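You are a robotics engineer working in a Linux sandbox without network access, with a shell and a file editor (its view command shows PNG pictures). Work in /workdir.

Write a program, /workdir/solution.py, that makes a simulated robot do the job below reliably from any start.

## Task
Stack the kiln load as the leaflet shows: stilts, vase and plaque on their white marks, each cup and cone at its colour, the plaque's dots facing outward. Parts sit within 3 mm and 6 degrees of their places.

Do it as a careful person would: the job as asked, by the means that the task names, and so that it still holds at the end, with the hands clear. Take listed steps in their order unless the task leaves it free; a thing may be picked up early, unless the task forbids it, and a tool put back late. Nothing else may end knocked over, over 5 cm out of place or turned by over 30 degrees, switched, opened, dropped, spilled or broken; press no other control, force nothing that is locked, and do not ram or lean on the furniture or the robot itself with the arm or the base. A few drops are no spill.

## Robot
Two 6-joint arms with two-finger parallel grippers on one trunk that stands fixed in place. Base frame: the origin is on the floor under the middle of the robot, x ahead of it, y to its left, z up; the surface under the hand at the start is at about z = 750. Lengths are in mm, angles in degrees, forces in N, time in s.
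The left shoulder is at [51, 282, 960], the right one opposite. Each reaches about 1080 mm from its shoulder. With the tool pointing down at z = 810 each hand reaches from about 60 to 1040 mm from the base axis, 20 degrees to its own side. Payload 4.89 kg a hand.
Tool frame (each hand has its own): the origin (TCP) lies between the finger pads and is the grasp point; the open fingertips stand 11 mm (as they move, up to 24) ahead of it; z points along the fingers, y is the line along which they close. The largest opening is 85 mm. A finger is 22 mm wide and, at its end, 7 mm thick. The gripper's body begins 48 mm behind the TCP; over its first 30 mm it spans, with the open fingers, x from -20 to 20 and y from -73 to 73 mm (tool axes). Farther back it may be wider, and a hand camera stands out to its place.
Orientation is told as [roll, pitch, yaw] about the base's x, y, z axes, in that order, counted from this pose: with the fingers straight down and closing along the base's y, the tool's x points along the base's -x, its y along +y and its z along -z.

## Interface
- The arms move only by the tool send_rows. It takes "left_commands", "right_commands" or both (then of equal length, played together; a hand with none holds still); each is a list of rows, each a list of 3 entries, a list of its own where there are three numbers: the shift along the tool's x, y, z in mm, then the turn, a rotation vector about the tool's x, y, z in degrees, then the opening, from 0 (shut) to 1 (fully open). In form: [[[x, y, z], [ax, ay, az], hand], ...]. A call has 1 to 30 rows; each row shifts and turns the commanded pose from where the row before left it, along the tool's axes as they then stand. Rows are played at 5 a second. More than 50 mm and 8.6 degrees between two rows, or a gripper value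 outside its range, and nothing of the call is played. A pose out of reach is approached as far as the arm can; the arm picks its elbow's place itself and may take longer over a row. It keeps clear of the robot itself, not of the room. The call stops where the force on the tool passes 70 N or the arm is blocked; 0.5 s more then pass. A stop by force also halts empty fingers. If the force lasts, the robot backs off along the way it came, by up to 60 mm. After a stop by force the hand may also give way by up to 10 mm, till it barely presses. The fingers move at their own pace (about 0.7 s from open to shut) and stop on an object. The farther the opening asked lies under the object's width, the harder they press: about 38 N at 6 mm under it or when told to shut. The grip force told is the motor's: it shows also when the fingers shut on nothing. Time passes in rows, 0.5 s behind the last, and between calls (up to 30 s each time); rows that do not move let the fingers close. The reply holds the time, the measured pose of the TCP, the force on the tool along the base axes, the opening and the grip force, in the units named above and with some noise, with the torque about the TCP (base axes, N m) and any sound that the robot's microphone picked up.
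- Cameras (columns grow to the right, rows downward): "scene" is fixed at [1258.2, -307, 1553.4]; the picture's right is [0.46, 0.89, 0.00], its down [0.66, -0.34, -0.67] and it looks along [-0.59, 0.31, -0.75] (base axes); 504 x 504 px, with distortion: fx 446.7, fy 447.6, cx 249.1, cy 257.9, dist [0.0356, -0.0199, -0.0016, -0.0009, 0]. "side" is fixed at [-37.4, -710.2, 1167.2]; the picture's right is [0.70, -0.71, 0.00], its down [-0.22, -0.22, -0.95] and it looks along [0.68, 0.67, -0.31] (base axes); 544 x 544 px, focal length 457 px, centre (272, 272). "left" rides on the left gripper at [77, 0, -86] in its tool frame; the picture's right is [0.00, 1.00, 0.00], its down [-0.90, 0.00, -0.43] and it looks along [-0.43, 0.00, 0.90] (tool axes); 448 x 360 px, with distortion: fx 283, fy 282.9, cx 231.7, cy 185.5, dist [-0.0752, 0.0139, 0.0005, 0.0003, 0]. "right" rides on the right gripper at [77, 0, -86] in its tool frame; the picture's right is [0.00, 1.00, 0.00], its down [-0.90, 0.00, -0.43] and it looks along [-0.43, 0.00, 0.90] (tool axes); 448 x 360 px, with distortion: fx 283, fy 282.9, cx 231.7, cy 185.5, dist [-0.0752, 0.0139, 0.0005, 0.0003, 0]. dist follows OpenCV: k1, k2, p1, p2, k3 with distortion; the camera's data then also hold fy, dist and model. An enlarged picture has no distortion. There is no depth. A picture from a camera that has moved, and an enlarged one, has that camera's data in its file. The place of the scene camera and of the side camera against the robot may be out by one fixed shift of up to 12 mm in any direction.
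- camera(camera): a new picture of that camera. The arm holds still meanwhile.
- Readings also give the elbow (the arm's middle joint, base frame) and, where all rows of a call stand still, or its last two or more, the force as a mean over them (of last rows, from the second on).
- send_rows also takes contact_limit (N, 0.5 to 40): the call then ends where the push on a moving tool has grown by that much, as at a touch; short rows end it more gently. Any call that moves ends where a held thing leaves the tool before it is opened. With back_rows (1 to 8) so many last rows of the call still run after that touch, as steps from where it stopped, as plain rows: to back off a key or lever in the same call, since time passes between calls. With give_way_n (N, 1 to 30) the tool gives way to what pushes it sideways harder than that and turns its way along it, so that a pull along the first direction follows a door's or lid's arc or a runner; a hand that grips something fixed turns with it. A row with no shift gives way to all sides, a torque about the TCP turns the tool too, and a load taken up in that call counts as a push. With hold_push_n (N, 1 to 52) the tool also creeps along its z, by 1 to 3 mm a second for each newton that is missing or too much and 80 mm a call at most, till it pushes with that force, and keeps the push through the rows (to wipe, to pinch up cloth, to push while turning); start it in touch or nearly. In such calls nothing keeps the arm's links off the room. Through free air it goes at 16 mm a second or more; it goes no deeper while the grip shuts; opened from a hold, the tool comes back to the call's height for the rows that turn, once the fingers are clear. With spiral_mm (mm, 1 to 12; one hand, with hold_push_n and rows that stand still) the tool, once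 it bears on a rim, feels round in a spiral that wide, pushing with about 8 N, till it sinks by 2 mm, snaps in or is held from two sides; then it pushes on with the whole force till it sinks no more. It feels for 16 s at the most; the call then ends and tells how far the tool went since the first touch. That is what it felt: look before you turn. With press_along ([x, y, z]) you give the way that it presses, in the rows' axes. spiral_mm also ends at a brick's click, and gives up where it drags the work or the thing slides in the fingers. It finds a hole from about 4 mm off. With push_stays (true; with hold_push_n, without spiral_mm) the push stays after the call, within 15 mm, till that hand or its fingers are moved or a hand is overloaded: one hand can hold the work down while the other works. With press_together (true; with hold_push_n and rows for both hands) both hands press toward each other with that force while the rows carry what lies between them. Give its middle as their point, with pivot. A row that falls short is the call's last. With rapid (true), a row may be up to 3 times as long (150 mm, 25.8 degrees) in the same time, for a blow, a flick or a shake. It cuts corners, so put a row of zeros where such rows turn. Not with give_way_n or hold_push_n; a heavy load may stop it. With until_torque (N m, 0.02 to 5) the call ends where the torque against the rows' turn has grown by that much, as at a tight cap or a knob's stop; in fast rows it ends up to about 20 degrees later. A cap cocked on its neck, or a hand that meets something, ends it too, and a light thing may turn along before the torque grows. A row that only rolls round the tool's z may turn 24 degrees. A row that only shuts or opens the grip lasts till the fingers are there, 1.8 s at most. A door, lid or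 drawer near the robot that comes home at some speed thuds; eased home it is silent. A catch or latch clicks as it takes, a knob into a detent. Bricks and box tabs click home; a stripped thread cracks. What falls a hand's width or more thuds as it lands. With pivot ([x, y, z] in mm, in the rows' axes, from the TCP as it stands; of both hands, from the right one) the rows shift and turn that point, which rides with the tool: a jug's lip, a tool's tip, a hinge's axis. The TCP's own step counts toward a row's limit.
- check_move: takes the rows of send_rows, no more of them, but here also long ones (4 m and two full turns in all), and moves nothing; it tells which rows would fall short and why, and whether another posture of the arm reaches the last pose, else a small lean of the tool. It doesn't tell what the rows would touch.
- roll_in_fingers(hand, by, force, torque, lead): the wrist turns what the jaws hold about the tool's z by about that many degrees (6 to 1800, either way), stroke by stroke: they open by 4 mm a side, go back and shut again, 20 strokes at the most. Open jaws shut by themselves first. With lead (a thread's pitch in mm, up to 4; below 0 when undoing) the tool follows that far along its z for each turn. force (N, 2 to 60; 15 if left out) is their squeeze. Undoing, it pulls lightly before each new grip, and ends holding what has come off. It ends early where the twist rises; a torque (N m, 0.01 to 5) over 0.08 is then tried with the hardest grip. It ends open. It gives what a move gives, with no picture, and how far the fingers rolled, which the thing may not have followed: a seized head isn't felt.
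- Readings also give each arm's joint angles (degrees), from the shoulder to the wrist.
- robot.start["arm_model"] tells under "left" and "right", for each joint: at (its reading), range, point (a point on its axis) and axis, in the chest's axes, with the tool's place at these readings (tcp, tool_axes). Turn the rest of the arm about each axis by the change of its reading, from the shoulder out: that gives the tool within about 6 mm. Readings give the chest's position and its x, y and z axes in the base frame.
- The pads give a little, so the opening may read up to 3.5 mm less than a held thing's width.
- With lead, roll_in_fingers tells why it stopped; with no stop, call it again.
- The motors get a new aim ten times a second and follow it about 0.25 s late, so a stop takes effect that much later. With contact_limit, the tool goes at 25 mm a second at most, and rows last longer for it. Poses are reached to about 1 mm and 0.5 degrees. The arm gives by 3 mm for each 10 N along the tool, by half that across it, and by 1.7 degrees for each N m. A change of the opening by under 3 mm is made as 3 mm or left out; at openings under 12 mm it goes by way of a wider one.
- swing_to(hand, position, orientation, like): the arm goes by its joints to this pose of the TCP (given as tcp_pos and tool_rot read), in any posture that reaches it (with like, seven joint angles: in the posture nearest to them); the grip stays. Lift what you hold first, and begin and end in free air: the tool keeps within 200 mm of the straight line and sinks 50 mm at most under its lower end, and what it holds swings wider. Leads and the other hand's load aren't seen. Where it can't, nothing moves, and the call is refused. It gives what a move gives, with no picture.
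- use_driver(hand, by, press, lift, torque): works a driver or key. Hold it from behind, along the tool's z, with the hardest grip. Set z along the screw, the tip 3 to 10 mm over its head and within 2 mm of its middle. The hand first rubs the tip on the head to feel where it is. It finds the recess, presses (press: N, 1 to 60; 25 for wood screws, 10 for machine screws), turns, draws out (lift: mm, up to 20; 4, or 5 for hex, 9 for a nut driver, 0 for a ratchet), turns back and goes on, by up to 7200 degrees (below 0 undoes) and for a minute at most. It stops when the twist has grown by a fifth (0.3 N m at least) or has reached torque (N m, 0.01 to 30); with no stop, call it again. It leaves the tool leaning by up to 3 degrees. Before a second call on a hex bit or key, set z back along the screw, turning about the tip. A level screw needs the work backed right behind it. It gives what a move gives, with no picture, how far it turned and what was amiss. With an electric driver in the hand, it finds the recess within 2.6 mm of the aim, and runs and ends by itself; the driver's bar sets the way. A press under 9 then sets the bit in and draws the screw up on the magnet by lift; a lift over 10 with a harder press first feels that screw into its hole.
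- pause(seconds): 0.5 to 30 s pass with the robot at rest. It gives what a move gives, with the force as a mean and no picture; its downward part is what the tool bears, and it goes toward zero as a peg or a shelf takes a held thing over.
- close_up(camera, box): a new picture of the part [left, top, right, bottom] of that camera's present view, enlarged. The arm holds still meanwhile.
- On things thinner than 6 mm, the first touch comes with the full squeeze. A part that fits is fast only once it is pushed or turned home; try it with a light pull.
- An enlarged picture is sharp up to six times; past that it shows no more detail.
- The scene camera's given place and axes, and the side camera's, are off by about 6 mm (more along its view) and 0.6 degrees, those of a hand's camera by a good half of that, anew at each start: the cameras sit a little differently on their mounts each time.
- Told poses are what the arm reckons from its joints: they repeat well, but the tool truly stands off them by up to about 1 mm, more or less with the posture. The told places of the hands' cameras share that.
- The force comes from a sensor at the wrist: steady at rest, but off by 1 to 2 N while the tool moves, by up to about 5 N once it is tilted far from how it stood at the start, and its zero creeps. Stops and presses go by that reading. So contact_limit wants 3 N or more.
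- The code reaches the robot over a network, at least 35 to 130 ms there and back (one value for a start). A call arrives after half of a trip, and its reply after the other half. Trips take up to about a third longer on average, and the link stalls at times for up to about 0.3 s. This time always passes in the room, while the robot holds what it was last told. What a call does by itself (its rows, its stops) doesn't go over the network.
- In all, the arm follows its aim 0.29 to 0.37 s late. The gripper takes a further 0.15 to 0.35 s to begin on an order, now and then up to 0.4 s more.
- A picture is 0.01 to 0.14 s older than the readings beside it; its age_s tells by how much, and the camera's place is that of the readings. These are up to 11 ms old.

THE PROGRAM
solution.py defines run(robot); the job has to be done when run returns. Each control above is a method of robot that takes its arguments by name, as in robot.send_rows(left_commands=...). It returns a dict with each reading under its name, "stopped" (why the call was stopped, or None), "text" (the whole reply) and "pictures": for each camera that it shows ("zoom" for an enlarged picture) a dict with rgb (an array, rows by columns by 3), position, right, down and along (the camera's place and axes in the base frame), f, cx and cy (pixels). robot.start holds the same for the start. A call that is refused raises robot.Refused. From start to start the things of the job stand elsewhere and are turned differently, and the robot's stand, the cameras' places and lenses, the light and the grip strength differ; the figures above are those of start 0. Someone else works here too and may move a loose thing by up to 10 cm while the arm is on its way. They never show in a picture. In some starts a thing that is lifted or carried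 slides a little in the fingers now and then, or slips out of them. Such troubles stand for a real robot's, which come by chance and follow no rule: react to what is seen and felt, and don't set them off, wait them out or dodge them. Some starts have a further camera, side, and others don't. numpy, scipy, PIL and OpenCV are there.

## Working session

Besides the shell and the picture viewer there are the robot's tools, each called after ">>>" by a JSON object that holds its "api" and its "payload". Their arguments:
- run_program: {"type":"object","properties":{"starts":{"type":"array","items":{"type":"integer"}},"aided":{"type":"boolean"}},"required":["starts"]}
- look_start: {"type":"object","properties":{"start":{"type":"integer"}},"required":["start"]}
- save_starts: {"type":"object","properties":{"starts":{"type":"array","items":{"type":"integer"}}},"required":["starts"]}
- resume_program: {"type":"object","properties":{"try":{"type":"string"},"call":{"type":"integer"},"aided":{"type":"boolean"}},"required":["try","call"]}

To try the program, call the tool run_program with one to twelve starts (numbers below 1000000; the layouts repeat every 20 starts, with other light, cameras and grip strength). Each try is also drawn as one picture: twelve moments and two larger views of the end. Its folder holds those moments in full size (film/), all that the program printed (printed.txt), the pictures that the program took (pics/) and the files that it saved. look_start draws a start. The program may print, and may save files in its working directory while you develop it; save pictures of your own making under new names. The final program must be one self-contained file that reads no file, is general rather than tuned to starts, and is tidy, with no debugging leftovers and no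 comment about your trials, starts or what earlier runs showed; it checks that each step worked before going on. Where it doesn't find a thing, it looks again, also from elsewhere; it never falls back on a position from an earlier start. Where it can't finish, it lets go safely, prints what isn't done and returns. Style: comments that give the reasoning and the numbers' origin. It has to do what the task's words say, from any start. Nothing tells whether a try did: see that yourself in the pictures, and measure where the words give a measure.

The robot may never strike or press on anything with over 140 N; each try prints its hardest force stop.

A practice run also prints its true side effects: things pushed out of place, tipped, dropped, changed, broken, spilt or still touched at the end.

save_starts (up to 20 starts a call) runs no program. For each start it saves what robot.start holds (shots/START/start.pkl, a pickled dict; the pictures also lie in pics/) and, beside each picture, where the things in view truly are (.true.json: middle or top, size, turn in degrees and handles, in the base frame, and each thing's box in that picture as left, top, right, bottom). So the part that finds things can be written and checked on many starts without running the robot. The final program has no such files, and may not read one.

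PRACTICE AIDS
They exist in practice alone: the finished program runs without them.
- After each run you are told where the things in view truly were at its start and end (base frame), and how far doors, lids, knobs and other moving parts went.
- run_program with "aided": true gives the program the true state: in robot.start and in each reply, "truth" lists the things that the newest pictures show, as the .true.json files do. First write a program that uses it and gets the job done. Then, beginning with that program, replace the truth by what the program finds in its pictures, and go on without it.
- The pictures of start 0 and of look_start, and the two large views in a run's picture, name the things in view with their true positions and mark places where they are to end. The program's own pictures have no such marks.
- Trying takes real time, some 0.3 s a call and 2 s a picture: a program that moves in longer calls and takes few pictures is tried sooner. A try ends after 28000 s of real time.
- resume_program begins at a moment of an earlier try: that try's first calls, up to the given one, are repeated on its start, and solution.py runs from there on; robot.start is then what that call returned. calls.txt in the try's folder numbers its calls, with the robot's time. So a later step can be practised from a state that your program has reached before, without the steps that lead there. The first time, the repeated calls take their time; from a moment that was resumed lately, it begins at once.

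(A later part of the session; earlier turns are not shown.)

```bash
cd /workdir && cat src/40_search* src/50_arm* | cut -c1-140
```

```text
# ---------------------------------------------------------------------------------------
# Finding things anywhere on the table
# ---------------------------------------------------------------------------------------

CELL = 2.0                                    # of the maps; a wide view resolves 1.6 mm
MAP_X = np.arange(200.0, 1120.0, CELL)        # all of the table that the hands can reach
MAP_Y = np.arange(-700.0, 760.0, CELL)


def log_chroma(rgb):
    red, green, blue = cv2.split(np.log(cv2.GaussianBlur(rgb, (0, 0), 0.8) + 4))
    return red - green, green - blue


def commonest_chroma(views):
    """The wood's colour as one camera renders it: the commonest colour in wide views."""
    a, b = (np.concatenate(c).ravel() for c in zip(*(log_chroma(view.rgb) for view in views)))
    counts, a_bins, b_bins = np.histogram2d(a, b, 100, ((-0.3, 0.7), (-0.2, 0.8)),
                                            weights=np.concatenate([v.rgb for v in views])[..., 1].ravel())
    i, j = np.unravel_index(cv2.GaussianBlur(counts, (0, 0), 2).argmax(), counts.shape)
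    near = (abs(a - a_bins[i]) < 0.05) & (abs(b - b_bins[j]) < 0.08)
    return np.median(a[near]), np.median(b[near])


def tints(view):
    """Each pixel's colour against the wood's, which cancels the light and the camera's cast.

    The first value runs from blue through grey and wood to yellow, the second from green to red.
    """
    a, b = (c - wood for c, wood in zip(log_chroma(view.rgb), view.camera.wood))
    return cv2.merge([0.47 * a + 0.88 * b, 0.88 * a - 0.47 * b])


# What the parts' colours read as; cream and grey lie between (-0.1, 0) and (-0.28, 0).
TINTS = {"terracotta": (0.27, 0.3), "pink": (-0.06, 0.25), "green": (0, -0.26),
         "yellow": (0.5, -0.23), "blue": (-0.48, -0.08)}


def read_colours(view, marks, colours):
    """Which of the marks, each given by points on it, has which of the colours."""
    seen = [np.median(sample(tints(view), view.project(mark)[None])[0], axis=0) for mark in marks]
    return min(itertools.permutations(colours),
               key=lambda order: np.sum((np.array([TINTS[c] for c in order]) - seen) ** 2))


def colour_maps(view):
    """How much each pixel looks like each colour, from 0 to 1; borders lie between the TINTS."""
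    warm, rosy = cv2.split(tints(view))

    def ramp(value, none, full):
        return np.clip((value - none) / (full - none), 0, 1).astype(np.float32)

    neutral = ramp(abs(rosy), 0.1, 0.05)
    return {"terracotta": ramp(rosy, 0.1, 0.2) * ramp(warm - 0.4 * rosy, -0.06, 0.02),
            "pink": ramp(rosy, 0.05, 0.14) * ramp(warm - 0.4 * rosy, 0.02, -0.06),
            "green": ramp(rosy, -0.07, -0.16) * ramp(warm + rosy, 0.1, 0) * ramp(warm, -0.3, -0.2),
            "yellow": ramp(rosy, -0.05, -0.13) * ramp(warm + rosy, -0.02, 0.08),
            "blue": ramp(warm + rosy, -0.33, -0.45) * ramp(warm - rosy, -0.15, -0.25),
            "pale": ramp(warm, -0.03, -0.11) * ramp(warm, -0.42, -0.34) * neutral,
            "wood": ramp(warm, -0.13, -0.09) * neutral}


def hand_mask(view):
    """1 where the picture shows the room, 0 where it shows the fingers."""
    mask = np.ones(view.size[::-1], np.float32)
    for loop in view.outline(view.hand, view.tool):
        cv2.fillConvexPoly(mask, np.int32(view.project(moved(view.tool, loop))), 0)
    return cv2.erode(mask, np.ones((9, 9), np.uint8))


def from_above(view, image, z):
    """An image of a view, laid out on the map as if all that it shows lay at height z."""
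    corners = np.float32([[0, 0], [1, 0], [1, 1], [0, 1]]) * 50
    foot = view.pose[:2, 3] + 100 * view.pose[:2, 2]
    cells = (foot + corners - (MAP_X[0], MAP_Y[0])) / CELL
    pixels = view.project(np.c_[foot + corners, np.full(4, z)])
    to_pixels = cv2.getPerspectiveTransform(np.float32(cells), np.float32(pixels))
    return cv2.warpPerspective(image, to_pixels, (len(MAP_X), len(MAP_Y)),
                               flags=cv2.INTER_LINEAR | cv2.WARP_INVERSE_MAP)


def find_flat(views, shape, z, taken=(), near=None):
    """The pose at which a flat thing's lines, with its foot at z, best match the views.

    Edges are kept as directions with the angle doubled, so that light and dark don't matter.
    """
    field, cover = 0, 0
    for view in views:
        flat = from_above(view, view.channels, z + shape.lines[0][0, 2])
        seen = cv2.erode(from_above(view, hand_mask(view), z + shape.lines[0][0, 2]),
                         np.ones((5, 5), np.uint8))
        gx, gy = (cv2.Sobel(flat, -1, *order) / 8 for order in ((1, 0), (0, 1)))
        doubled = np.dstack([(gx * gx - gy * gy).sum(axis=2), (2 * gx * gy).sum(axis=2)])
        field = field + doubled * (seen / ((gx * gx + gy * gy).sum(axis=2) + 4.0 ** 2))[..., None]
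        cover = cover + seen
    field = cv2.GaussianBlur(field / np.maximum(cover, 1)[..., None], (0, 0), 1.2)
    points, directions = (np.vstack(a) for a in zip(*(dotted(l, CELL) for l in shape.lines)))
    half = int(shape.radius / CELL) + 2
    field = cv2.copyMakeBorder(field, *[half] * 4, cv2.BORDER_CONSTANT)
    free = np.ones(cover.shape, np.float32)
    for at in taken:
        cv2.circle(free, np.int32((at[:2, 3] - (MAP_X[0], MAP_Y[0])) / CELL), int(70 / CELL), 0, -1)
    # Near a given point, only 160 mm to each side are searched.
    rows, columns = (np.flatnonzero(abs(axis - near[k]) < 160) if near is not None
                     else np.arange(len(axis)) for axis, k in ((MAP_Y, 1), (MAP_X, 0)))
    field = field[rows[0]:rows[-1] + 2 * half + 1, columns[0]:columns[-1] + 2 * half + 1]
    free, best = free[np.ix_(rows, columns)], (-1.0, None)
    for yaw in range(0, 360, 4):
        cells = (moved(turn("z", yaw), points)[:, :2] / CELL).round().astype(int) + half
        angle = 2 * np.radians(heading(directions.T) + yaw + 90)
        stencil = np.zeros((2 * half + 1, 2 * half + 1, 2), np.float32)
        stencil[cells[:, 1], cells[:, 0]] = np.c_[np.cos(angle), np.sin(angle)] / len(points)
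        _, score, _, (i, j) = cv2.minMaxLoc(cv2.matchTemplate(field, stencil, cv2.TM_CCORR) * free)
        if score > best[0]:
            best = score, shift(MAP_X[columns[i]], MAP_Y[rows[j]], z) @ turn("z", yaw)
    return best[::-1]


def facing_most(views, point, count):
    """The views that have a point nearest to their middle."""
    return sorted(views, key=lambda view: abs(view.project(point) / view.size - 0.5).max())[:count]


def fallen_plate(view, shape, point):
    """Guesses at a plate near a point, at any height of the load and on slopes to 30 degrees.

    A sloping plane is a level one to a camera that is turned the other way.
    """
    slopes = [np.eye(4)] + [turn("z", way) @ turn("x", angle) @ turn("z", -way)
                            for angle in (15, 30) for way in range(0, 360, 60)]
    for z, slope in itertools.product(TABLE + np.arange(0, 201, 20), slopes):
        frame = shift(*point[:2], z) @ slope @ shift(-point[0], -point[1], -z)
        turned = copy.copy(view)
        turned.told = inverse(frame) @ view.told
        at, score = find_flat([turned], shape, z, near=point)
        yield score, frame @ at


def room_limits(views, slab):
    """Where the bare wood ends: at the leaflets ahead (x) and at the wall on the left (y)."""
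    seen = sum(from_above(view, hand_mask(view), TABLE) for view in views)
    wood = sum(from_above(view, colour_maps(view)["wood"] * hand_mask(view), TABLE)
               for view in views) / np.maximum(seen, 0.5)
    x, y = slab[:2, 3]
    ahead = wood[abs(MAP_Y - y) < 350].mean(axis=0)
    left = wood[:, abs(MAP_X - x + 100) < 200].mean(axis=1)
    return (np.r_[MAP_X[(MAP_X > x) & (ahead < 0.35)], MAP_X[-1]][0],
            np.r_[MAP_Y[(MAP_Y > y) & (left < 0.35)], MAP_Y[-1]][0])


class Survey:
    """Wide views in which to look for parts by their colour and outline."""

    def __init__(self, views):
        self.views = views
        self.colours = [colour_maps(view) for view in views]
        self.clear = [hand_mask(view) for view in views]
        for clear in self.clear:
            clear[[0, -1]] = clear[:, [0, -1]] = 0

    def explain(self, colour, points):
        """Take no more notice of a colour within the outline of these points."""
        for view, colours in zip(self.views, self.colours):
            outline = np.int32(cv2.convexHull(np.float32(view.project(points))))
            cv2.fillConvexPoly(colours[colour], outline, 0)

    def likeness(self, colour, shape, at, offsets):
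        """For each offset of a pose: the colour just inside the silhouette less that outside."""
        total, count = 0, 0
        middle = moved(at, shape.middle)
        for view, colours, clear in zip(self.views, self.colours, self.clear):
            if abs(view.project(middle) / view.size - 0.5).max() > 0.5:
                continue
            shifts = view.project(middle + offsets) - view.project(middle)
            scale = view.scale(middle)
            outline = cv2.convexHull(np.float32(view.project(moved(at, shape.points))))[:, 0]
            rim, along = dotted(outline, 4 * scale)
            outward = along[:, ::-1] * (1, -1) * scale
            inside, outside = (shifts[:, None] + rim + mm * outward for mm in (-2.5, 3.5))
            valid = sample(clear, outside) * sample(clear, inside)
            contrast = sample(colours[colour], inside) - sample(colours[colour], outside)
            total, count = total + (valid * contrast).mean(axis=1), count + valid.mean(axis=1)
        # A thing that shows only in part earns only that part of its score.
        return np.zeros(len(offsets)) + total / np.maximum(count, 0.9)

    def mouth_first(self, colour, at):
        """Whether a cup at this pose has its colour under its foot, and none in its mouth."""
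        votes = 0
        for (view, colours), (z, sign) in itertools.product(zip(self.views, self.colours),
                                                            ((0, -1), (CUP.height, 1))):
            disc = moved(at, circle(12, z))
            ray = view.pose[:3, 3] - disc.mean(axis=0)
            facing = max(0, sign * ray @ at[:3, 2] / np.linalg.norm(ray))
            votes += sign * facing * (0.5 - sample(colours[colour], view.project(disc)[None]).mean())
        debug(f"   mouth {votes:.2f}")
        return votes > 0

    def spots(self, colour, z):
        """Places at a height where all views that see them show this colour, the best first."""
        seen = sum(from_above(view, clear, z) for view, clear in zip(self.views, self.clear))
        share = sum(from_above(view, colours[colour] * clear, z)
                    for view, colours, clear in zip(self.views, self.colours, self.clear))
        share = cv2.GaussianBlur(share / np.maximum(seen, 0.5), (0, 0), 3)
        # Walls and leaflets are pale too, but run on for longer than a part does.
        share -= np.max([cv2.morphologyEx(share, cv2.MORPH_OPEN, np.ones(size, np.uint8))
                         for size in ((55, 1), (1, 55))], axis=0)
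        peaks = (share > 0.12) & (share >= cv2.dilate(share, np.ones((13, 13), np.uint8)))
        cells = sorted(zip(*np.nonzero(peaks)), key=lambda cell: -share[cell])
        return [np.array([MAP_X[i], MAP_Y[j]]) for j, i in cells]

    def guesses(self, colour, shape, attitudes, foot, reach, rises=(0,)):
        """For each attitude, the (likeness, pose) that is best near a point; the best first."""
        steps = np.arange(-reach, reach + 1, 3.0)
        offsets = np.array(list(itertools.product(steps, steps, rises)))
        found = []
        for attitude in attitudes:
            at = shift(*foot) @ resting(shape, attitude)
            scores = self.likeness(colour, shape, at, offsets)
            found.append((scores.max(), shift(*offsets[scores.argmax()]) @ at))
        return sorted(found, key=lambda guess: -guess[0])

    def confirm(self, colour, shape, at, others):
        """A pose bettered by the four views that face it most, and a score for it up to 1."""
        middle = moved(at, shape.middle)
        views = facing_most(self.views, middle, 4)
        swivel = 0 if shape in (*ROUND, STILT) and lean(at) < 5 else 15
        likeness = self.likeness(colour, shape, at, np.zeros((1, 3)))[0]
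        if likeness < 0.2:
            return at, 0.0
        at, quality = fit(views, shape, at, (4, 4, 0, 0, 0, swivel), others)
        return at, (likeness + quality) / 2


def all_around(shape, rests, tilts=(np.eye(4),)):
    """Rests and tilts of them at every heading that looks different, 15 degrees apart."""
    for rest, tilt in itertools.product(rests, tilts):
        same = {PLAQUE: 180, CONE: 120}.get(shape, 15) if abs((tilt @ rest)[2, 2]) > 0.99 else 360
        for yaw in range(0, same, 15):
            yield turn("z", yaw) @ tilt @ rest

# ---------------------------------------------------------------------------------------
# An arm with its hand and camera
# ---------------------------------------------------------------------------------------

OPEN = 85.0
REST = 430.0, 380.0, 1110.0             # where the left hand waits; the right one opposite
DOWN = np.diag([-1.0, 1.0, -1.0, 1.0])  # the tool's axes with the fingers straight down


def hand_pose(position, yaw=0.0, pitch=0.0):
    """A tool pose; a pitch below 0 points the fingers away from the camera's side."""
    return shift(*position) @ turn("z", yaw) @ turn("y", pitch) @ DOWN


class Arm:
    def __init__(self, robot, side):
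        self.robot, self.side = robot, side
        self.sign = 1 if side == "left" else -1
        self.base = np.add(robot.start["chest position"], robot.start["arm_model"][side]["point"][0])
        self.offset = np.eye(4)                # from this arm's reckoning to the common one
        self.bias = np.zeros(3)                # from its readings to its camera's reckoning
        self.read(robot.start)
        self.aim, self.grip = self.tool, OPEN  # what was last asked for
        self.lens = robot.start["pictures"][side]
        self.told_mount = inverse(self.tool) @ camera_pose(self.lens)
        self.mount = np.eye(4)                 # the camera's true place against the told one
        self.purpose, self.failures = self.tool, []  # tool poses: worked toward, and failed at
        self.wood = None                       # the table's colour in this camera

    def read(self, reply):
        angles = Rotation.from_euler("xyz", reply[f"{self.side}_tool_rot"], degrees=True)
        self.reading = pose(angles.as_matrix(), reply[f"{self.side}_tcp_pos"]) @ DOWN
        self.tool = self.offset @ shift(*self.bias) @ self.reading
        self.opening = reply[f"{self.side}_opening"]
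        self.force = np.array(reply[f"{self.side}_ft_force"])

    def align(self, views):
        """Part what lies between readings and camera into the mount and a fixed shift.

        The shift, of about 1 mm, keeps its direction in the room while the hand turns.
        """
        rows = [np.c_[view.reading[:3, :3], np.eye(3)] for view in views]
        gaps = [(view.told - view.reading)[:3, 3] for view in views]
        solution = np.linalg.lstsq(np.vstack(rows + [0.2 * np.eye(6)[3:]]),
                                   np.concatenate(gaps + [np.zeros(3)]), rcond=None)[0]
        self.told_mount[:3, 3], self.bias = solution[:3], solution[3:]
        debug(f"   aligned {solution.round(1)}")

    def posture(self, tool):
        """For a tool pose: the arm's bearing, the stretch of its two long links, the roll
        of its last joint and the places of the wrist's three joints.

        From the arm model: the wrist lies 242 mm behind the TCP, 134 mm inward of the arm's
        plane and 100 mm on from the forearm's end.
        """
        wrist = tool[:3, 3] - 242 * tool[:3, 2] - self.base
        bearing = np.radians(heading(wrist)) + self.sign * np.arcsin(
            134 / max(np.hypot(*wrist[:2]), 134))
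        across = np.array([-np.sin(bearing), np.cos(bearing), 0])
        out = np.cross(tool[:3, 2], across)
        out /= np.linalg.norm(out) + 1e-9
        end = wrist - 100 * out + 134 * self.sign * across
        roll = heading(out @ tool[:3, :2] * -1)
        joints = self.base + np.array([wrist, wrist - 100 * out, end])
        return np.degrees(bearing), np.linalg.norm(end), roll, joints

    def reaches(self, tool):
        """Whether the arm can take a pose without coming near the rest of the robot."""
        _, stretch, roll, joints = self.posture(tool)
        x, y, z = np.vstack([joints, tool[:3, 3]]).T
        # The other arm waits along a line from its shoulder to REST; each is 200 mm wide.
        beside_arm = np.hypot(np.maximum(x - REST[0], 0), self.sign * y + REST[1]) < 230
        # Low down and within 250 mm of the trunk, the wrist comes up against that.
        beside_trunk = (x < 250) & (z < 1000)
        # The links are 817 mm long together and fold to 150; the roll ends at 175 degrees.
        return 170 < stretch < 805 and abs(roll) < 168 and not (beside_arm | beside_trunk).any()

    def within_reach(self, tool, stretch=810):
        """The pose drawn in toward the shoulder until the arm's links span it."""
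        inward = (self.base - tool[:3, 3])[:2]
        for _ in range(6):
            excess = max(0, self.posture(tool)[1] - stretch)
            tool = shift(*excess * inward / np.linalg.norm(inward)) @ tool
        return tool

    def route(self, start, end, step):
        """Poses from start to end, eased, and turning the way that the last joint can."""
        def parts(tool):
            attitude = Rotation.from_matrix((tool @ DOWN)[:3, :3])
            bearing = self.posture(tool)[0]
            yaw = bearing + wrap(2 * heading(attitude.as_quat()[[3, 2]]) - bearing)
            tilt = Rotation.from_euler("z", -yaw, degrees=True) * attitude
            return np.r_[tool[:3, 3], tilt.as_rotvec(degrees=True), yaw]

        first, change = parts(start), parts(end) - parts(start)
        # A row may take 50 mm and 8.6 degrees.
        rows = max(np.linalg.norm(change[:3]) / step, np.linalg.norm(change[3:]) / 8.2)
        speeds = np.ones(max(1, int(np.ceil(rows))))
        if rows > 0.3 and step > 10:
            speeds = np.r_[0.3, 0.7, np.ones(max(0, int(np.ceil(rows)) - 2)), 0.7, 0.3]
        values = first + np.outer(np.cumsum(speeds) / speeds.sum(), change)
        poses = [shift(*v[:3]) @ turn("z", v[6]) @ twist(np.r_[0, 0, 0, v[3:6]]) @ DOWN
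                 for v in values]
        # A leaning hand that turns swings the wrist outward, so the way may have to bend.
        stretch = max(810, self.posture(start)[1], self.posture(end)[1])
        poses = [self.within_reach(tool, stretch) for tool in poses]
        longest = np.linalg.norm(np.diff([start, *poses], axis=0)[:, :3, 3], axis=1).max()
        return poses if longest < 49.5 else self.route(start, end, step * 0.7)

    def play(self, poses, **options):
        """Send the tool through these poses; return why it stopped early, or None."""
        for first in range(0, len(poses), 30):
            rows = []
            for target in poses[first:first + 30]:
                step = untwist(inverse(self.aim) @ target).tolist()
                rows.append([step[:3], step[3:], self.grip / OPEN])
                self.aim = target
            try:
                reply = self.robot.send_rows(**{f"{self.side}_commands": rows}, **options)
            except self.robot.Refused as refusal:
                self.aim = self.tool
                raise Trouble(f"a move was refused: {refusal}") from refusal
            self.read(reply)
            if reply["stopped"]:
                self.aim = self.tool
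                return reply["stopped"]
        return None

    def move(self, *targets, step=48.0):
        """Go through free air by straight legs."""
        poses = [self.aim]
        for target in targets:
            if not np.allclose(poses[-1], target, atol=1e-3):
                poses += self.route(poses[-1], target, step)
        for first in range(1, max(len(poses), 2), 29):
            part = poses[first:first + 29] or poses
            stopped = self.play(part + part[-1:])
            if stopped:
                raise Trouble(f"the {self.side} arm was stopped: {stopped}")
            # Rows are relative, so the reckoned aim drifts; the readings scatter by 0.3 mm.
            miss = untwist(inverse(self.aim) @ self.tool)
            self.aim = self.aim @ twist(miss / 2)
            if np.linalg.norm(miss) > 8:
                debug("NOTE fell short", miss, self.tool[:3, 3])
                self.aim = self.tool
                self.fail(f"the {self.side} arm fell short of a pose")

    def fail(self, why):
        """Give up a step, and shun from now on the pose that it was to reach."""
        self.failures.append(self.purpose)
        raise Trouble(why)

    def feel(self, target, step, force):
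        """Go slowly toward a pose; say whether something was touched on the way."""
        return bool(self.play(self.route(self.aim, target, step), contact_limit=force))

        self.grip = float(np.clip(opening, 0, OPEN))
        self.play([self.aim])

    def facing(self, point, height, yaw=0.0, pitch=0.0):
        """The tool pose at a height that has a point in the middle of the picture."""
        camera = hand_pose((0, 0, height), yaw, pitch) @ self.told_mount
        hit = camera[:3, 3] + camera[:3, 2] * (point[2] - camera[2, 3]) / camera[2, 2]
        return hand_pose((*(point - hit)[:2], height), yaw, pitch)

    def look(self, points=None):
        """A view of all that the camera sees, or an enlarged one of these points."""
        size = np.array(self.lens["rgb"].shape[1::-1])
        low, span = np.zeros(2), size
        if points is not None:
            local = moved(inverse(self.tool @ self.told_mount @ self.mount), points)
            pixels = np.clip(self.lens["f"] * local[:, :2] / local[:, 2:]
                             + (self.lens["cx"], self.lens["cy"]), 0, size)
            # Pictures are sharp up to six times.
            span = size * np.clip((np.ptp(pixels, axis=0) / size).max(), 1 / 6, 1)
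            low = np.clip((pixels.min(axis=0) + pixels.max(axis=0) - span) / 2, 0, size - span)
        reply = self.robot.close_up(camera=self.side, box=np.r_[low, low + span].astype(int).tolist())
        view = View(reply["pictures"]["zoom"], self, self.opening)
        # Rows are relative: counting from the pose seen takes out what the arm fell short by.
        self.tool = self.aim = view.tool
        return view
```

```bash
cd /workdir && python3 tmp/sum.py 026 200 | cut -c1-220; cat tmp/sum.py
```

```text
== 026_start15 [402 741] cpu 53.869481187 worst vase 1.4mm, stilt 1deg OK
   tall prop | [146 278] gripped q=0.53 opening 27.5 force [ 1.1 -1.4 0.5] moved [0.1 0.4 0. 0. 0. 0. ]
   tall prop | [164 310] gripped q=0.42 opening 28.1 force [ 0.6 -0.6 0.5] moved [0.5 0.1 0. 0. 0. 0. ]
== 026_start16 [423 761] cpu 57.631175169 worst pink cup 2.2mm, yellow 1deg OK
   tall prop | [143 263] gripped q=0.52 opening 27.9 force [ 0.2 -1. 0.7] moved [0.7 0.1 0. 0. 0. 0. ]
   vase | [226 420] gripped q=0.49 opening 40.5 force [-1.3 0. 0.5] moved [ 2. -0.6 0. 0. 0. 0. ]
   vase | [228 424] in hand q=0.50 rival 0.75 open 40.5 change [-0. -0. -0.1 0.2 -0.5 -0. ]
   vase | [228 424] NOTE rival [ 2.4 -0.1 -0.8 0.1 0.1 0. ]
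   green cone | [321 575] inspected plaque q=0.84 off 3.3 spin 0.2 [1.2 3.1]
== 026_start19 [468 897] cpu 81.345680113 worst tall 1.1mm, plaque 1deg OK
    | [58 124] NOTE studied tall prop q=0.31 like 0.36 middle [1018.5 -146.2 779.1] lean 90
    | [64 141] NOTE studied tall prop q=0.24 like 0.09 middle [1039.1 -611.2 759.2] lean 90
    | [71 164] NOTE studied tall prop q=0.80 like 0.17 middle [965.3 74.3 800.3] lean 0
   tall prop | [201 402] REPLY send_rows stopped in row 5 (right hand): the held thing left the tool; the commanded pose is now the measured one {"right joints allow a turn about the tool's z of": [170.0, -170.0]} c
   tall prop | [201 402] TROUBLE Looking again, because the right arm was stopped: stopped in row 5 (right hand): the held thing left the tool; the commanded pose is now the measured one.
   tall prop | [241 476] NOTE studied tall prop q=0.82 like 0.70 middle [662.6 135.2 800.8] lean 0
== 026_start35 [427 770] cpu 54.745512047999995 worst vase 1.4mm, pink wit 1deg OK
   green cone | [327 593] inspected plaque q=0.91 off 2.2 spin 0.0 [ 1.8 -1.3]
== 026_start36 [478 947] cpu 99.108572838 worst pink cup 1.4mm, stilt 1deg OK
    | [58 125] NOTE studied tall prop q=0.45 like 0.16 middle [1024. -303.8 818.9] lean 57
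    | [64 142] NOTE studied tall prop q=0.20 like 0.23 middle [1008.4 -413.2 804.5] lean 27
    | [70 159] NOTE studied tall prop q=0.32 like 0.36 middle [1008.8 -74.1 766.1] lean 98
   tall prop | [191 389] TROUBLE Looking again, because the tall prop was not found.
   tall prop | [228 451] NOTE studied tall prop q=0.32 like 0.13 middle [1030.9 -426.8 795.4] lean 157
   tall prop | [234 468] NOTE studied tall prop q=0.27 like 0.19 middle [1004.3 -214. 825.7] lean 18
   tall prop | [240 485] NOTE studied tall prop q=0.34 like 0.01 middle [1029.8 -230.2 834. ] lean 11
   tall prop | [247 507] NOTE studied tall prop q=0.79 like 0.48 middle [827.9 311.8 800.2] lean 0
   short prop | [409 818] in hand q=0.80 rival 0.83 open 27.7 change [ 0. -0. 3.7 0.3 -0.2 -0. ]
== 026_start39 [406 711] cpu 60.791807181 worst yellow 2.2mm, yellow 1deg OK
    | [57 110] NOTE studied tall prop q=0.80 like 0.29 middle [965.3 73.9 800.5] lean 0
   stilt | [67 129] in hand q=0.88 rival 0.90 open 47.6 change [-0. -0. 0.2 -0.2 -0.2 -5.2]
   green cone | [319 561] down touched True off [-0.2 -1.7 0. 0.5 -0. -0.3] force [-0.3 0. 0.2]
   green cone | [323 565] rests off 2.1 spin 0.0 [ 0.2 -2. ]
   cover | [398 694] NOTE rival [ 0.3 0. 0.1 0. -0.3 -0.1]
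# usage: sum.py runno : summary of logs + true end errors
import sys,glob,pickle,re,numpy as np
def check(T):
    tall=[t for t in T if t['name'].startswith('tall')]
    best=None
    for sx in (650,700,750,800):
        for sy in (0,100):
            G={'tall':[(0,52,820.5),(-80,-50,820.5),(80,-50,820.5)],'short':[(0,52,907),(-80,-50,907),(80,-50,907)],'stilt':[(-43,0,779),(43,0,779)],'pink cup':[(-43,0,811)],'blue cup':[(43,0,811)],'shelf':[(0,0,859.5)],'cover':[(0,0,938.5)],'vase':[(-68,32,890)],'plaque':[(0,-46,872)],'yellow':[(-30,-48,897)],'pink wit':[(0,-48,897)]}
            out=[]
            for t in T:
                k=[k for k in G if k in t['name']][0]; c=np.array(t['centre'])
                if 'wit' in t['name']:
                    a=np.radians(t['yaw']+90); c=c-2.33*np.array([np.cos(a),np.sin(a),0])
                e=min(np.linalg.norm(c-(sx+y,sy-x,z)) for x,y,z in G[k])
                per={'stilt':120,'yellow':120,'pink wit':120,'shelf':360,'cover':360,'plaque':360}.get(k)
                a=abs((t['yaw']+90+per/2)%per-per/2) if per else 0
                out.append((e,max(a,t['tilt']),k))
            s=sum(min(o[0],30) for o in out)
            if best is None or s<best[0]: best=s,out
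    out=best[1]; w=max(out); v=max(out,key=lambda o:o[1])
    bad=[f"{k}:{e:.0f}mm/{a:.0f}" for e,a,k in out if e>3 or a>6]
    return f"worst {w[2]} {w[0]:.1f}mm, {v[2]} {v[1]:.0f}deg "+('OK' if not bad else f'BAD({len(bad)}) '+' '.join(bad[:5]))
for d in sorted(glob.glob(f'/workdir/runs/{sys.argv[1]}_start*'),key=lambda d:int(d.split('start')[-1])):
    L=open(d+'/log.txt').read().splitlines()
    try: T=pickle.load(open(d+'/end.pkl','rb'))
    except Exception: T=[]
    print('==',d.split('/')[-1],L[-1],check(T) if T else '')
    name=''
    for i,l in enumerate(L):
        m=re.match(r'\[\d+ \d+\] (stilt|\w+ cup|\w+ prop|shelf|vase|plaque|\w+ cone|cover)$',l)
        if m: name=m.group(1)
        show=any(k in l for k in ('TROUBLE','REPLY','stop:','Error','STILL','NOTE'))
        v=re.search(r'\[([-\d\. e]+)\]',l.split(']',1)[-1]) if ('in hand' in l or 'down t' in l) else None
        if v:
            v=np.abs(np.array(v.group(1).split(),float))
            if 'in hand' in l and (v[:3].max()>2.6 or v[3:].max()>3.5): show=True
            if 'down t' in l and (v[2]>2 or v[:2].max()>1.5 or v[3:5].max()>3): show=True
        q=re.search(r'q=([\d\.]+)',l)
        if q and float(q.group(1))<0.55: show=True
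        o=re.search(r'(rests|inspected.*) off ([\d\.]+) spin ([\d\.]+)',l)
        if o and (float(o.group(2))>1.7 or float(o.group(3))>3.5): show=True
        if show: print('  ',name,'|',re.sub(' +',' ',l)[:int(sys.argv[2]) if len(sys.argv)>2 else 150])
```

```bash
cd /workdir && cat src/60_plan* | cut -c1-140; sed -n 1,330p src/70_job.py
```

```text
# ---------------------------------------------------------------------------------------
# Where the hand has room, and how a part can be held
# ---------------------------------------------------------------------------------------

class Obstacles:
    """Bodies as upright prisms: the hand only ever comes down on things from above."""

    def __init__(self, bodies):
        rows = []
        for shape, at in bodies:
            for piece in shape.pieces:
                points = moved(at, piece)
                centre, radius = cv2.minEnclosingCircle(np.float32(points[:, :2]))
                middle, size, angle = cv2.minAreaRect(np.float32(points[:, :2]))
                outline = ((*centre, 0, 0, 0, radius) if np.pi * radius ** 2 < np.prod(size)
                           else (*middle, np.radians(angle), size[0] / 2, size[1] / 2, 0))
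                rows.append((*outline, points[:, 2].max()))
        self.x, self.y, self.angle, self.long, self.wide, self.radius, self.top = np.array(rows).T

    def beside(self, points):
        """The level distance of each point from each prism."""
        dx, dy = points[:, :1] - self.x, points[:, 1:2] - self.y
        along = abs(dx * np.cos(self.angle) + dy * np.sin(self.angle)) - self.long
        across = abs(dy * np.cos(self.angle) - dx * np.sin(self.angle)) - self.wide
        inside = np.minimum(np.maximum(along, across), 0)
        return np.hypot(np.maximum(along, 0), np.maximum(across, 0)) + inside - self.radius

    def gap(self, points):
        """The least level distance between these points and whatever reaches up to them."""
        if points[:, 2].min() < TABLE:
            return -np.inf
        return np.where(points[:, 2:] < self.top, self.beside(points), 1000).min()

    def rise(self, points, margin):
        """How far the points have to rise to pass over all that is within a margin of them."""
        return np.where(self.beside(points) < margin, self.top - points[:, 2:], -1000).max()


@functools.cache
def skin(shape, spacing):
    """Points on a shape's edges, near enough for no part of the kit to fit between them."""
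    points = []
    for piece in shape.pieces:
        for a, b in piece[ConvexHull(piece).simplices[:, [0, 1, 1, 2, 2, 0]].reshape(-1, 2)]:
            points.append(np.linspace(a, b, 2 + int(np.linalg.norm(b - a) / spacing)))
    points = np.vstack(points)
    return points[np.unique((points / spacing).round(), axis=0, return_index=True)[1]]


def hand_points(tool, opening):
    """The hand's surface, set lower by a safe margin: 2 mm at the tips, 10 at the body."""
    local = np.vstack([skin(fingers(round(opening)), 6), skin(HAND_BODY, 12)])
    points = moved(tool, local)
    points[:, 2] -= np.clip((tip_reach(opening) - local[:, 2]) / 6, 2, 10)
    return points


def effort(arm, tool, opening, obstacles, lift):
    """How awkward a tool pose is: 0 when easy, infinite when it or the way up won't do."""
    slant = 180 - lean(tool)
    # The fingers have to close nearly level, from no more than 65 degrees off the vertical.
    if abs(tool[2, 1]) > 0.55 or slant > 65:
        return np.inf
    if not (arm.reaches(tool) and arm.reaches(shift(z=lift) @ tool)):
        return np.inf
    _, stretch, roll, joints = arm.posture(tool)
    # The wrist's joints are housings of about 60 mm radius.
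    gap = min(obstacles.gap(hand_points(tool, opening)), obstacles.gap(joints - (0, 0, 65)) - 70)
    if gap < 2:
        return np.inf
    failures = sum(np.linalg.norm(untwist(inverse(other) @ tool)) < 30 for other in arm.failures)
    return (max(0, 16 - gap) ** 2 / 10 + max(0, stretch - 740) / 12 + abs(roll) / 90
            + slant / 8 + 20 * abs(tool[2, 1]) + 8 * failures)


# For each shape: its width between the pads, how low on it the fingertips go (and how high,
# when it is upside down), how much wider the fingers come in, how far they rise to be clear
# of it, the headings of the grip, and the turn after which it looks the same.
# A cone is gripped by a face and the opposite edge, above what goes into the socket.
# A plate is gripped by the web between its finger holes, with the tips just through them.
Handling = collections.namedtuple("Handling", "width low high spare lift headings period")
ANY = range(0, 360, 15)
HANDLING = {STILT: Handling(48, 3.5, 14.5, 16, 45, ANY, 120),
            CUP: Handling(50, 14, 33, 16, 58, ANY, 15),
            VASE: Handling(40, 6, 33, 16, 70, ANY, 15),
            TALL_PROP: Handling(28, TALL - 29, 50, 16, 70, ANY, 15),
            SHORT_PROP: Handling(28, SHORT - 29, 45, 16, 70, ANY, 15),
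            PLAQUE: Handling(30, 3.5, 12.5, 14, 45, (0, 180), 360),
            CONE: Handling(14, 13.5, None, 16, 65, range(0, 360, 60), 120),
            SHELF: Handling(24, -1, None, 19, 45, (90, 270), 360),
            COVER: Handling(24, -1, None, 19, 45, (90, 270), 360)}
Grasp = collections.namedtuple("Grasp", "tool width opening penalty grounded", defaults=[False])


def pinch(point, yaw, pitch, depth, width):
    """The tool pose that has a point in the middle of the pads, so far up from their tips."""
    return hand_pose(point, yaw, pitch) @ shift(z=depth - tip_reach(width))


@functools.cache
def grasps(shape):
    """The ways to hold a shape, as tool poses in its own frame."""
    width, low, high, spare, _, headings, _ = HANDLING[shape]
    if shape in PLATES:
        # The shallower grip is for a plate flat on the table, the leaning one for a far one.
        return [Grasp(pinch((0, FINGER_HOLES[0][1], tips), yaw, pitch, 0, width),
                      width, width + spare, penalty)
                for yaw in headings
                for tips, pitch, penalty in ((low, 0, 0), (2.5, 0, 5), (1, 8, 15), (1, -8, 15))]
    found = []
    for yaw, pitch, depth in itertools.product(headings, range(-170, 181, 10), (10, 5)):
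        # Halfway between a cone's face and its edge is 2.3 mm from its axis.
        x, y, _ = moved(turn("z", yaw + 180 * (yaw % 120 > 0)), (0, 2.3 * (shape is CONE), 0))
        # The pads' foremost corner comes just to `low`, or to `high`.
        corner = depth * abs(np.cos(np.radians(pitch))) + 11 * abs(np.sin(np.radians(pitch)))
        if abs(pitch) <= 90 or high:
            point = x, y, low + corner if abs(pitch) <= 90 else high - corner
            found.append(Grasp(pinch(point, yaw, pitch, depth, width), width, width + spare, 10 - depth))
        if shape in (TALL_PROP, SHORT_PROP) and abs(abs(pitch) - 90) <= 50:  # or wherever it is free
            found += [Grasp(pinch((0, 0, z), yaw, pitch, depth, width), width, width + spare, 18 - depth)
                      for z in (10, 25, 40, low + 24)]
        if shape is PLAQUE and depth == 10:  # on its side it is taken by top and bottom
            tool = shift(z=8) @ turn("z", yaw) @ turn("x", 90) @ pinch((0, 0, 3), 0, pitch, depth, 16)
            found.append(Grasp(tool, 16, 16 + spare, 5))
    if shape is CONE:
        # A cone that lies squirts out of a grip on its sloping faces. But 12 mm from its tip,
        # where it is 10.5 wide, its edges are off the table: a grounded pad's corner gets under.
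        for slant, sign in itertools.product((45, 35, 55), (1, -1)):
            point = 0, 11 * np.sin(np.radians(slant)) - 2.2, 41.5 - 11 * np.cos(np.radians(slant))
            found.append(Grasp(pinch(point, 90 * sign, sign * (90 - slant), 0, 16), 10.5, 26,
                               abs(slant - 45) / 10, grounded=True))
    # Where there is little room the fingers come in narrower.
    return found + [grasp._replace(opening=grasp.width + 8, penalty=grasp.penalty + 12)
                    for grasp in found]


@functools.cache
def righting_grasps(shape, turns):
    """The roomy grasps that suit both a rest and the next one on the way to upright."""
    def suits(grasp, turns, slant):
        return any(180 - lean(rest @ grasp.tool) < slant and abs((rest @ grasp.tool)[2, 1]) < 0.1
                   for rest in RESTS[shape][turns])

    # Setting down from more than 45 degrees often brings the camera too near the table.
    return [grasp for grasp in grasps(shape)
            if grasp.penalty < 8 and grasp.grounded == (shape is CONE and turns > 0)
            and suits(grasp, turns, 61) and suits(grasp, max(turns - 1, 0), 46)]

# ---------------------------------------------------------------------------------------
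# What is where
# ---------------------------------------------------------------------------------------

class Part:
    """A part of the kit: what it looks like, and its pose when last seen."""

    def __init__(self, name, shape, colour=None):
        self.name, self.shape, self.colour = name, shape, colour
        self.at = None
        self.near = []    # points at which to look, once it is missed
        self.home = None  # a plate's pose on its stand

    def middle(self):
        return moved(self.at, self.shape.middle)

    def distance(self, other):
        return np.linalg.norm(self.middle() - other.middle())

    def miss(self):
        if self.at is not None:
            self.at, self.near = None, [self.middle()]


class Place:
    """A place in the load, told from the slab, the shelf or the plaque."""

    def __init__(self, shape, base, position, z, depth=0.0):
        self.shape, self.base, self.offset = shape, base, shift(*position, z)
        self.depth = depth  # how far a peg, spigot or socket rim stands above the seat
        self.colour, self.part = None, None
        self.fillings = 0

    def goal(self):
        return self.base.at @ self.offset

    def error(self, at):
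        """How far a pose is from this place, in mm and in degrees."""
        off = inverse(self.goal()) @ at
        spin = 0 if self.shape in ROUND else wrap(heading(off[:, 0]), HANDLING[self.shape].period)
        return np.linalg.norm(off[:3, 3]), max(abs(spin), lean(off))

    def accepts(self, at):
        """The task allows 3 mm and 6 degrees; first tries leave room for errors of sight."""
        share = min(0.6 + 0.1 * self.fillings, 0.95)
        off, spin = self.error(at)
        return off < 3 * share and spin < 6 * share


class Table:
    """The parts, the places that the leaflet gives them, and all else that is in the way."""

    def __init__(self):
        kit = [("stilt", STILT, "pale")] * 2 + [("tall prop", TALL_PROP, "pale")] * 3
        kit += [("short prop", SHORT_PROP, "terracotta")] * 3
        kit += [(f"{colour} cup", CUP, colour) for colour in ("pink", "blue")]
        kit += [(f"{colour} cone", CONE, colour) for colour in ("yellow", "pink", "green")]
        self.slab, self.rack = Part("slab", SLAB), Part("rack", RACK)
        self.shelf, self.plaque = Part("shelf", SHELF), Part("plaque", PLAQUE, "terracotta")
        self.parts = [Part(*entry) for entry in kit]
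        self.parts += [Part("vase", VASE, "green"), self.plaque, self.shelf, Part("cover", COVER)]
        self.room = None  # where the leaflets (x) and the wall (y) begin

        # The leaflet's steps, in its order. The colours are read off the rings and the dots.
        slab, shelf = self.slab, self.shelf
        self.cups = [Place(CUP, slab, at, SLAB_TOP + STILT.height) for at in RINGS]
        self.cones = [Place(CONE, self.plaque, at, SOCKET_FLOOR, PLAQUE.height - SOCKET_FLOOR)
                      for at in SOCKETS]
        self.steps = [
            [Place(STILT, slab, at, SLAB_TOP) for at in RINGS],
            self.cups,
            [Place(TALL_PROP, slab, at, SLAB_TOP, SLAB.height - SLAB_TOP) for at in POSTS],
            [Place(SHELF, slab, (0, 0), SLAB_TOP + TALL, SPIGOT)],
            [Place(VASE, shelf, VASE_MARK, PLATE_TOP), Place(PLAQUE, shelf, PLAQUE_MARK, PLATE_TOP)],
            self.cones,
            [Place(SHORT_PROP, shelf, at, PLATE_TOP, SPIGOT - PLATE_TOP) for at in POSTS],
            [Place(COVER, shelf, (0, 0), PLATE_TOP + SHORT, SPIGOT)]]
        self.places = sum(self.steps, [])

    def floor(self):
        """The slab, or the shelf once that is on: what the load is being built on."""
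        return self.slab if self.shelf in self.loose() else self.shelf

    def loose(self):
        return [part for part in self.parts if all(place.part is not part for place in self.places)]

    def open_places(self):
        """The filled places that can be seen and reached from above."""
        places = []
        for place in self.places:
            if place.part and place.shape in PLATES:  # it hides all that came before it
                places.clear()
            if place.part and place.shape is CUP:     # and a cup hides its stilt
                stilt = self.steps[0][self.cups.index(place)]
                places = [other for other in places if other is not stilt]
            if place.part and place.shape is not COVER:
                places.append(place)
        return places

    def bodies(self, *without):
        return ([(part.shape, part.at) for part in (self.slab, self.rack, *self.parts)
                 if part.at is not None and part not in without]
                + [(STAND, shift(z=-STAND.height) @ part.home) for part in self.parts
                   if part.home is not None])

    def obstacles(self, *without):
        ahead, left = self.room
        # The leaflets' tops are 270 mm above the table.
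        room = Shape([box((ahead, 2000), (-2000, 2000), (0, TABLE + 275)),
                      box((-500, 2000), (left, 2000), (0, 3000))])
        return Obstacles(self.bodies(*without) + [(room, np.eye(4))])

    def ground(self, spot):
        """The height of the topmost surface on which a part can rest at a spot."""
        heights = [TABLE]
        for shape, at in self.bodies():
            top = {SLAB: SLAB_TOP, SHELF: PLATE_TOP, COVER: PLATE_TOP, RACK: RACK_FLOOR}.get(shape)
            local = moved(inverse(at), (*spot, at[2, 3]))
            if top and (abs(local[:2]) < shape.points[:, :2].max(axis=0)).all():
                heights.append(at[2, 3] + top)
        return max(heights)

    def clearance(self, shape, at):
        """How far a body's lowest point is above the ground under its middle."""
        return moved(at, shape.points)[:, 2].min() - self.ground(moved(at, shape.middle)[:2])

    def settled(self, shape, at):
        """A sighted pose, set true where it is within 3 degrees of upright or 3 mm of the ground."""
        if lean(at) < 3:
            at = level(at)
        elif shape in (*ROUND, STILT):  # its turn about its own axis doesn't show: put x level
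            at = at @ turn("z", heading(at[2, :2]) - 90)
        elif shape is CONE:             # of its three like faces, count the lowest as the front
            at = max((at @ turn("z", yaw) for yaw in (0, 120, 240)), key=lambda at: at[2, 1])
        above = self.clearance(shape, at)
        return shift(z=-above) @ at if abs(above) < 3 else at

    def free_spots(self, part):
        """Spots on the table with much room around them and within easy reach, the best first."""
        spots = np.array(list(itertools.product(np.arange(400.0, 860, 20), np.arange(-460.0, 461, 20),
                                                [TABLE])))
        room = self.obstacles(part).beside(spots).min(axis=1)
        merit = np.minimum(room, 90) - np.linalg.norm(spots[:, :2] - (560, 0), axis=1) / 15
        merit[room < part.shape.radius + 5] = -np.inf
        best = []
        while len(best) < 6 and merit.max() > -np.inf:
            best.append(spots[merit.argmax()])
            merit[np.linalg.norm(spots - best[-1], axis=1) < 110] = -np.inf
        return [shift(*spot) for spot in best]

    def survey(self, views):
        """Views prepared for a search, without the colours of all that is known."""
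        survey = Survey(views)
        for part in self.parts:
            if part.at is not None:
                survey.explain(part.colour or "pale", moved(part.at, part.shape.points))
            if part.at is not None and part.shape is SHELF:
                survey.explain("green", moved(part.at, circle(28, PLATE_TOP, *VASE_MARK)))
        for place, ring in zip(self.cups, RINGS):
            for colour in ("pale", place.colour):
                survey.explain(colour, moved(self.slab.at, circle(33, SLAB_TOP, *ring)))
        return survey

    def spots(self, survey, colour, height):
        """Patches of a colour on the table or the shelf, as points on the surface under them."""
        floors = [TABLE] + [TABLE + SLAB_TOP + TALL + PLATE_TOP] * (self.floor() is self.shelf)
        return [np.r_[spot, self.ground(spot)] for floor in floors
                for spot in survey.spots(colour, floor + height)[:20]
                if spot[0] < self.room[0] - 5 and spot[1] < self.room[1] - 10
                and self.ground(spot) >= floor - 3]

    def find_flat_things(self, views):
        """Find the plates on their stands, and the rack in which some cones wait."""
        for part in (*(part for part in self.parts if part.shape in PLATES), self.rack):
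            z = TABLE + (0 if part is self.rack else STAND.height)
            at, _ = find_flat(views, part.shape, z, [at for _, at in self.bodies()])
            at, quality = fit(views, part.shape, at, (4, 4, 0, 0, 0, 4))
            debug(f"found {part.name} {quality:.2f} at {at[:3, 3].round()}")
            if quality > 0.25:
                part.at, part.home = at, None if part is self.rack else at

    def find_upright(self, views):
        """Find the parts that stand as they should. True ones score over 0.6, others 0.5."""
        survey, sightings = self.survey(views), []
        for shape, colour in dict.fromkeys((p.shape, p.colour) for p in self.parts if p.at is None):
            for foot in self.spots(survey, colour, 0.75 * shape.height):
                _, at = survey.guesses(colour, shape, all_around(shape, [UPRIGHT]), foot, 24)[0]
                sightings.append((*survey.confirm(colour, shape, at, self.bodies()), shape, colour))
        for at, score, shape, colour in sorted(sightings, key=lambda sighting: -sighting[1]):
            part = next((p for p in self.parts if (p.shape, p.colour) == (shape, colour)
                         and p.at is None), None)
            if part and score > 0.58 and not self.taken(moved(at, shape.middle)):
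                part.at = at
                debug(f"found {part.name} {score:.2f} at {at[:3, 3].round()}")

    def taken(self, point):
        """Whether a known thing has its middle about here."""
        return any(np.linalg.norm(point - moved(at, shape.middle)) < 12 for shape, at in self.bodies()
                   if shape not in (STAND, RACK))

    def find_plate(self, part, views):
        """Find a plate that has fallen or been moved: first near where it was, then anywhere."""
        known = [at for shape, at in self.bodies() if shape in (SLAB, *PLATES)]
        for point in part.near + [find_flat(views, part.shape, TABLE + STAND.height, known)[0][:3, 3]]:
            near = facing_most(views, point, 4)
            found = sorted(fallen_plate(near[0], part.shape, point), key=lambda guess: -guess[0])
            guesses = [at for _, at in found if not self.taken(moved(at, part.shape.middle))][:12]
            at, _ = fit(near, part.shape, guesses, (8, 8, 14, 9, 9, 4), self.bodies())
            at, quality = fit(near, part.shape, [at, at @ turn("z", 180)], (3, 3, 4, 3, 3, 2), self.bodies())
            debug(f"NOTE plate {part.name} q={quality:.2f} at {at[:3, 3]} lean {lean(at):.0f}")
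            if quality > 0.45 and not self.taken(moved(at, part.shape.middle)):
                part.at = at
                return

    def leads(self, part, views):
        """Points at which a missing part may be, however it lies, the likeliest first."""
        survey = self.survey(views)
        attitudes = list(all_around(part.shape, sum(RESTS[part.shape], [])))
        feet = [foot for height in (12, 0.75 * part.shape.height)
                for foot in self.spots(survey, part.colour, height)[:8]]
        guesses = [survey.guesses(part.colour, part.shape, attitudes, foot, 24)[0] for foot in feet]
        guesses.sort(key=lambda guess: -guess[0])
        debug("   leads", [(round(float(s), 2), moved(at, part.shape.middle).round()) for s, at in guesses[:4]])
        rings = [place.goal()[:3, 3] for place in self.steps[0]
                 if part.shape is STILT and not place.part]
        return ([moved(at, part.shape.middle) for score, at in guesses[:4] if score > 0.15]
                + part.near + rings)

    def sightings(self, part, point, views):
        """The poses at which close views of a point show a part beyond doubt."""
        shape, survey, others = part.shape, self.survey(views), self.bodies()
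        # It may rest in any way, on the ground or propped on something.
        tilts = [np.eye(4)] + [turn(axis, angle) for axis in "xy" for angle in (-18, 18)]
        foot = *point[:2], max(self.ground(point[:2]) - 32, TABLE)
        found = survey.guesses(part.colour, shape, all_around(shape, sum(RESTS[shape], []), tilts),
                               foot, 18, range(0, 37, 6))
        guesses = [at for rank, (_, at) in enumerate(found) if rank < 30 or lean(at) < 1]
        at, _ = fit(views, shape, guesses, (3, 3, 4, 9, 9, 9), others)
        # Outlines look much the same end for end, so each half turn is tried too, about
        # the middle of the whole and about that of its main piece.
        ends = [at] + [at @ shift(z=z) @ turn(axis, 180) @ shift(z=-z) for axis in "xyz"
                       for z in {shape.middle[2], shape.pieces[0][:, 2].max() / 2}]
        if shape is CUP:
            ends = [end for end in ends if survey.mouth_first(part.colour, end)] or ends
        fits = [fit(views, shape, end, (2, 2, 2, 3, 3, 3), others) for end in ends]
        scores = [(quality, survey.likeness(part.colour, shape, at, np.zeros((1, 3)))[0], at)
                  for at, quality in fits]
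        # Of two that look alike, the one that rests on the ground is meant.
        quality, likeness, at = max(scores, key=lambda score: score[0] + score[1] / 2
                                    - abs(self.clearance(shape, score[2])) / 200)
        debug(f"NOTE studied {part.name} q={quality:.2f} like {likeness:.2f} middle {moved(at, shape.middle)} lean {lean(at):.0f}")
        # Chance matches stay under 0.45 in both. Against a ground of the part's own colour
        # the likeness is low, and the edges have to be the clearer for it.
        if quality > 0.4 and likeness > 0.1 and quality + likeness / 2 > 0.75:
            yield at
        # On its white ring a stilt doesn't stand out at all; the bare ring scores 0.25.
        for place in self.steps[0]:
            if shape is STILT and np.linalg.norm((place.goal()[:3, 3] - point)[:2]) < 30:
                at, quality = fit(views, STILT, place.goal(), (15, 15, 0, 0, 0, 0), others)
                debug(f"NOTE on ring q={quality:.2f} at {at[:3, 3]}")
                if quality > 0.5:
                    yield at


# ---------------------------------------------------------------------------------------
# The job
# ---------------------------------------------------------------------------------------

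# What a hand holds: `at` is the part's pose in the tool frame.
Hold = collections.namedtuple("Hold", "arm part grasp at")


def around(shape, at, margin):
    """Points that frame a body with a margin."""
    return (moved(at, skin(shape, 12))[:, None] + box(*[(-margin, margin)] * 3)).reshape(-1, 3)


class Job:
    def __init__(self, robot):
        self.arms = [Arm(robot, "left"), Arm(robot, "right")]
        self.table = Table()
        self.hold, self.ready = None, False
        self.sweep_yaws = itertools.cycle((0, 30, -30))

    # ---- moving ----

    def overhead(self, arm, target):
        """The way up, and across to above a pose, that clears everything near it."""
        def at_height(top):
            return [arm.within_reach(shift(z=top - tool[2, 3]) @ tool) for tool in (arm.aim, target)]

        top = max(arm.aim[2, 3], target[2, 3])
        if not self.table.room:
            return at_height(max(top, TABLE + 150))
        carried = self.hold if self.hold and self.hold.arm is arm else None
        obstacles = self.table.obstacles(self.hold and self.hold.part)
        for _ in range(2):  # higher up the reach is less, so the way is checked once more
            rise = 0
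            for tool in arm.route(*at_height(top), 30):
                points = hand_points(tool, max(arm.grip, arm.opening))
                if carried:  # it may slide down by about a pad's length without falling
                    points = np.vstack([points, moved(shift(z=-20) @ tool @ carried.at,
                                                      skin(carried.part.shape, 10))])
                rise = max(rise, obstacles.rise(points, 25) + 15)
            top += min(rise, max(0, TABLE + 400 - top))
        return at_height(top)

    def travel(self, arm, target):
        arm.move(*self.overhead(arm, target), target)

    def park(self, arm):
        home = hand_pose(np.multiply(REST, (1, arm.sign, 1)), pitch=10)
        if not np.allclose(arm.aim, home, atol=2):
            self.travel(arm, home)

    def use(self, arm):
        """One arm works at a time; the other waits in front of its own shoulder."""
        for other in self.arms:
            if other is not arm:
                self.park(other)

    # ---- looking ----

    def sweep(self):
        """Wide views of the whole table from above the leaflets, from a new side each time."""
        views, yaw = [], next(self.sweep_yaws)
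        for arm in self.arms:
            self.use(arm)
            for x, y, pitch in ((430, 380, 10), (600, 380, 10), (750, 380, 0),
```

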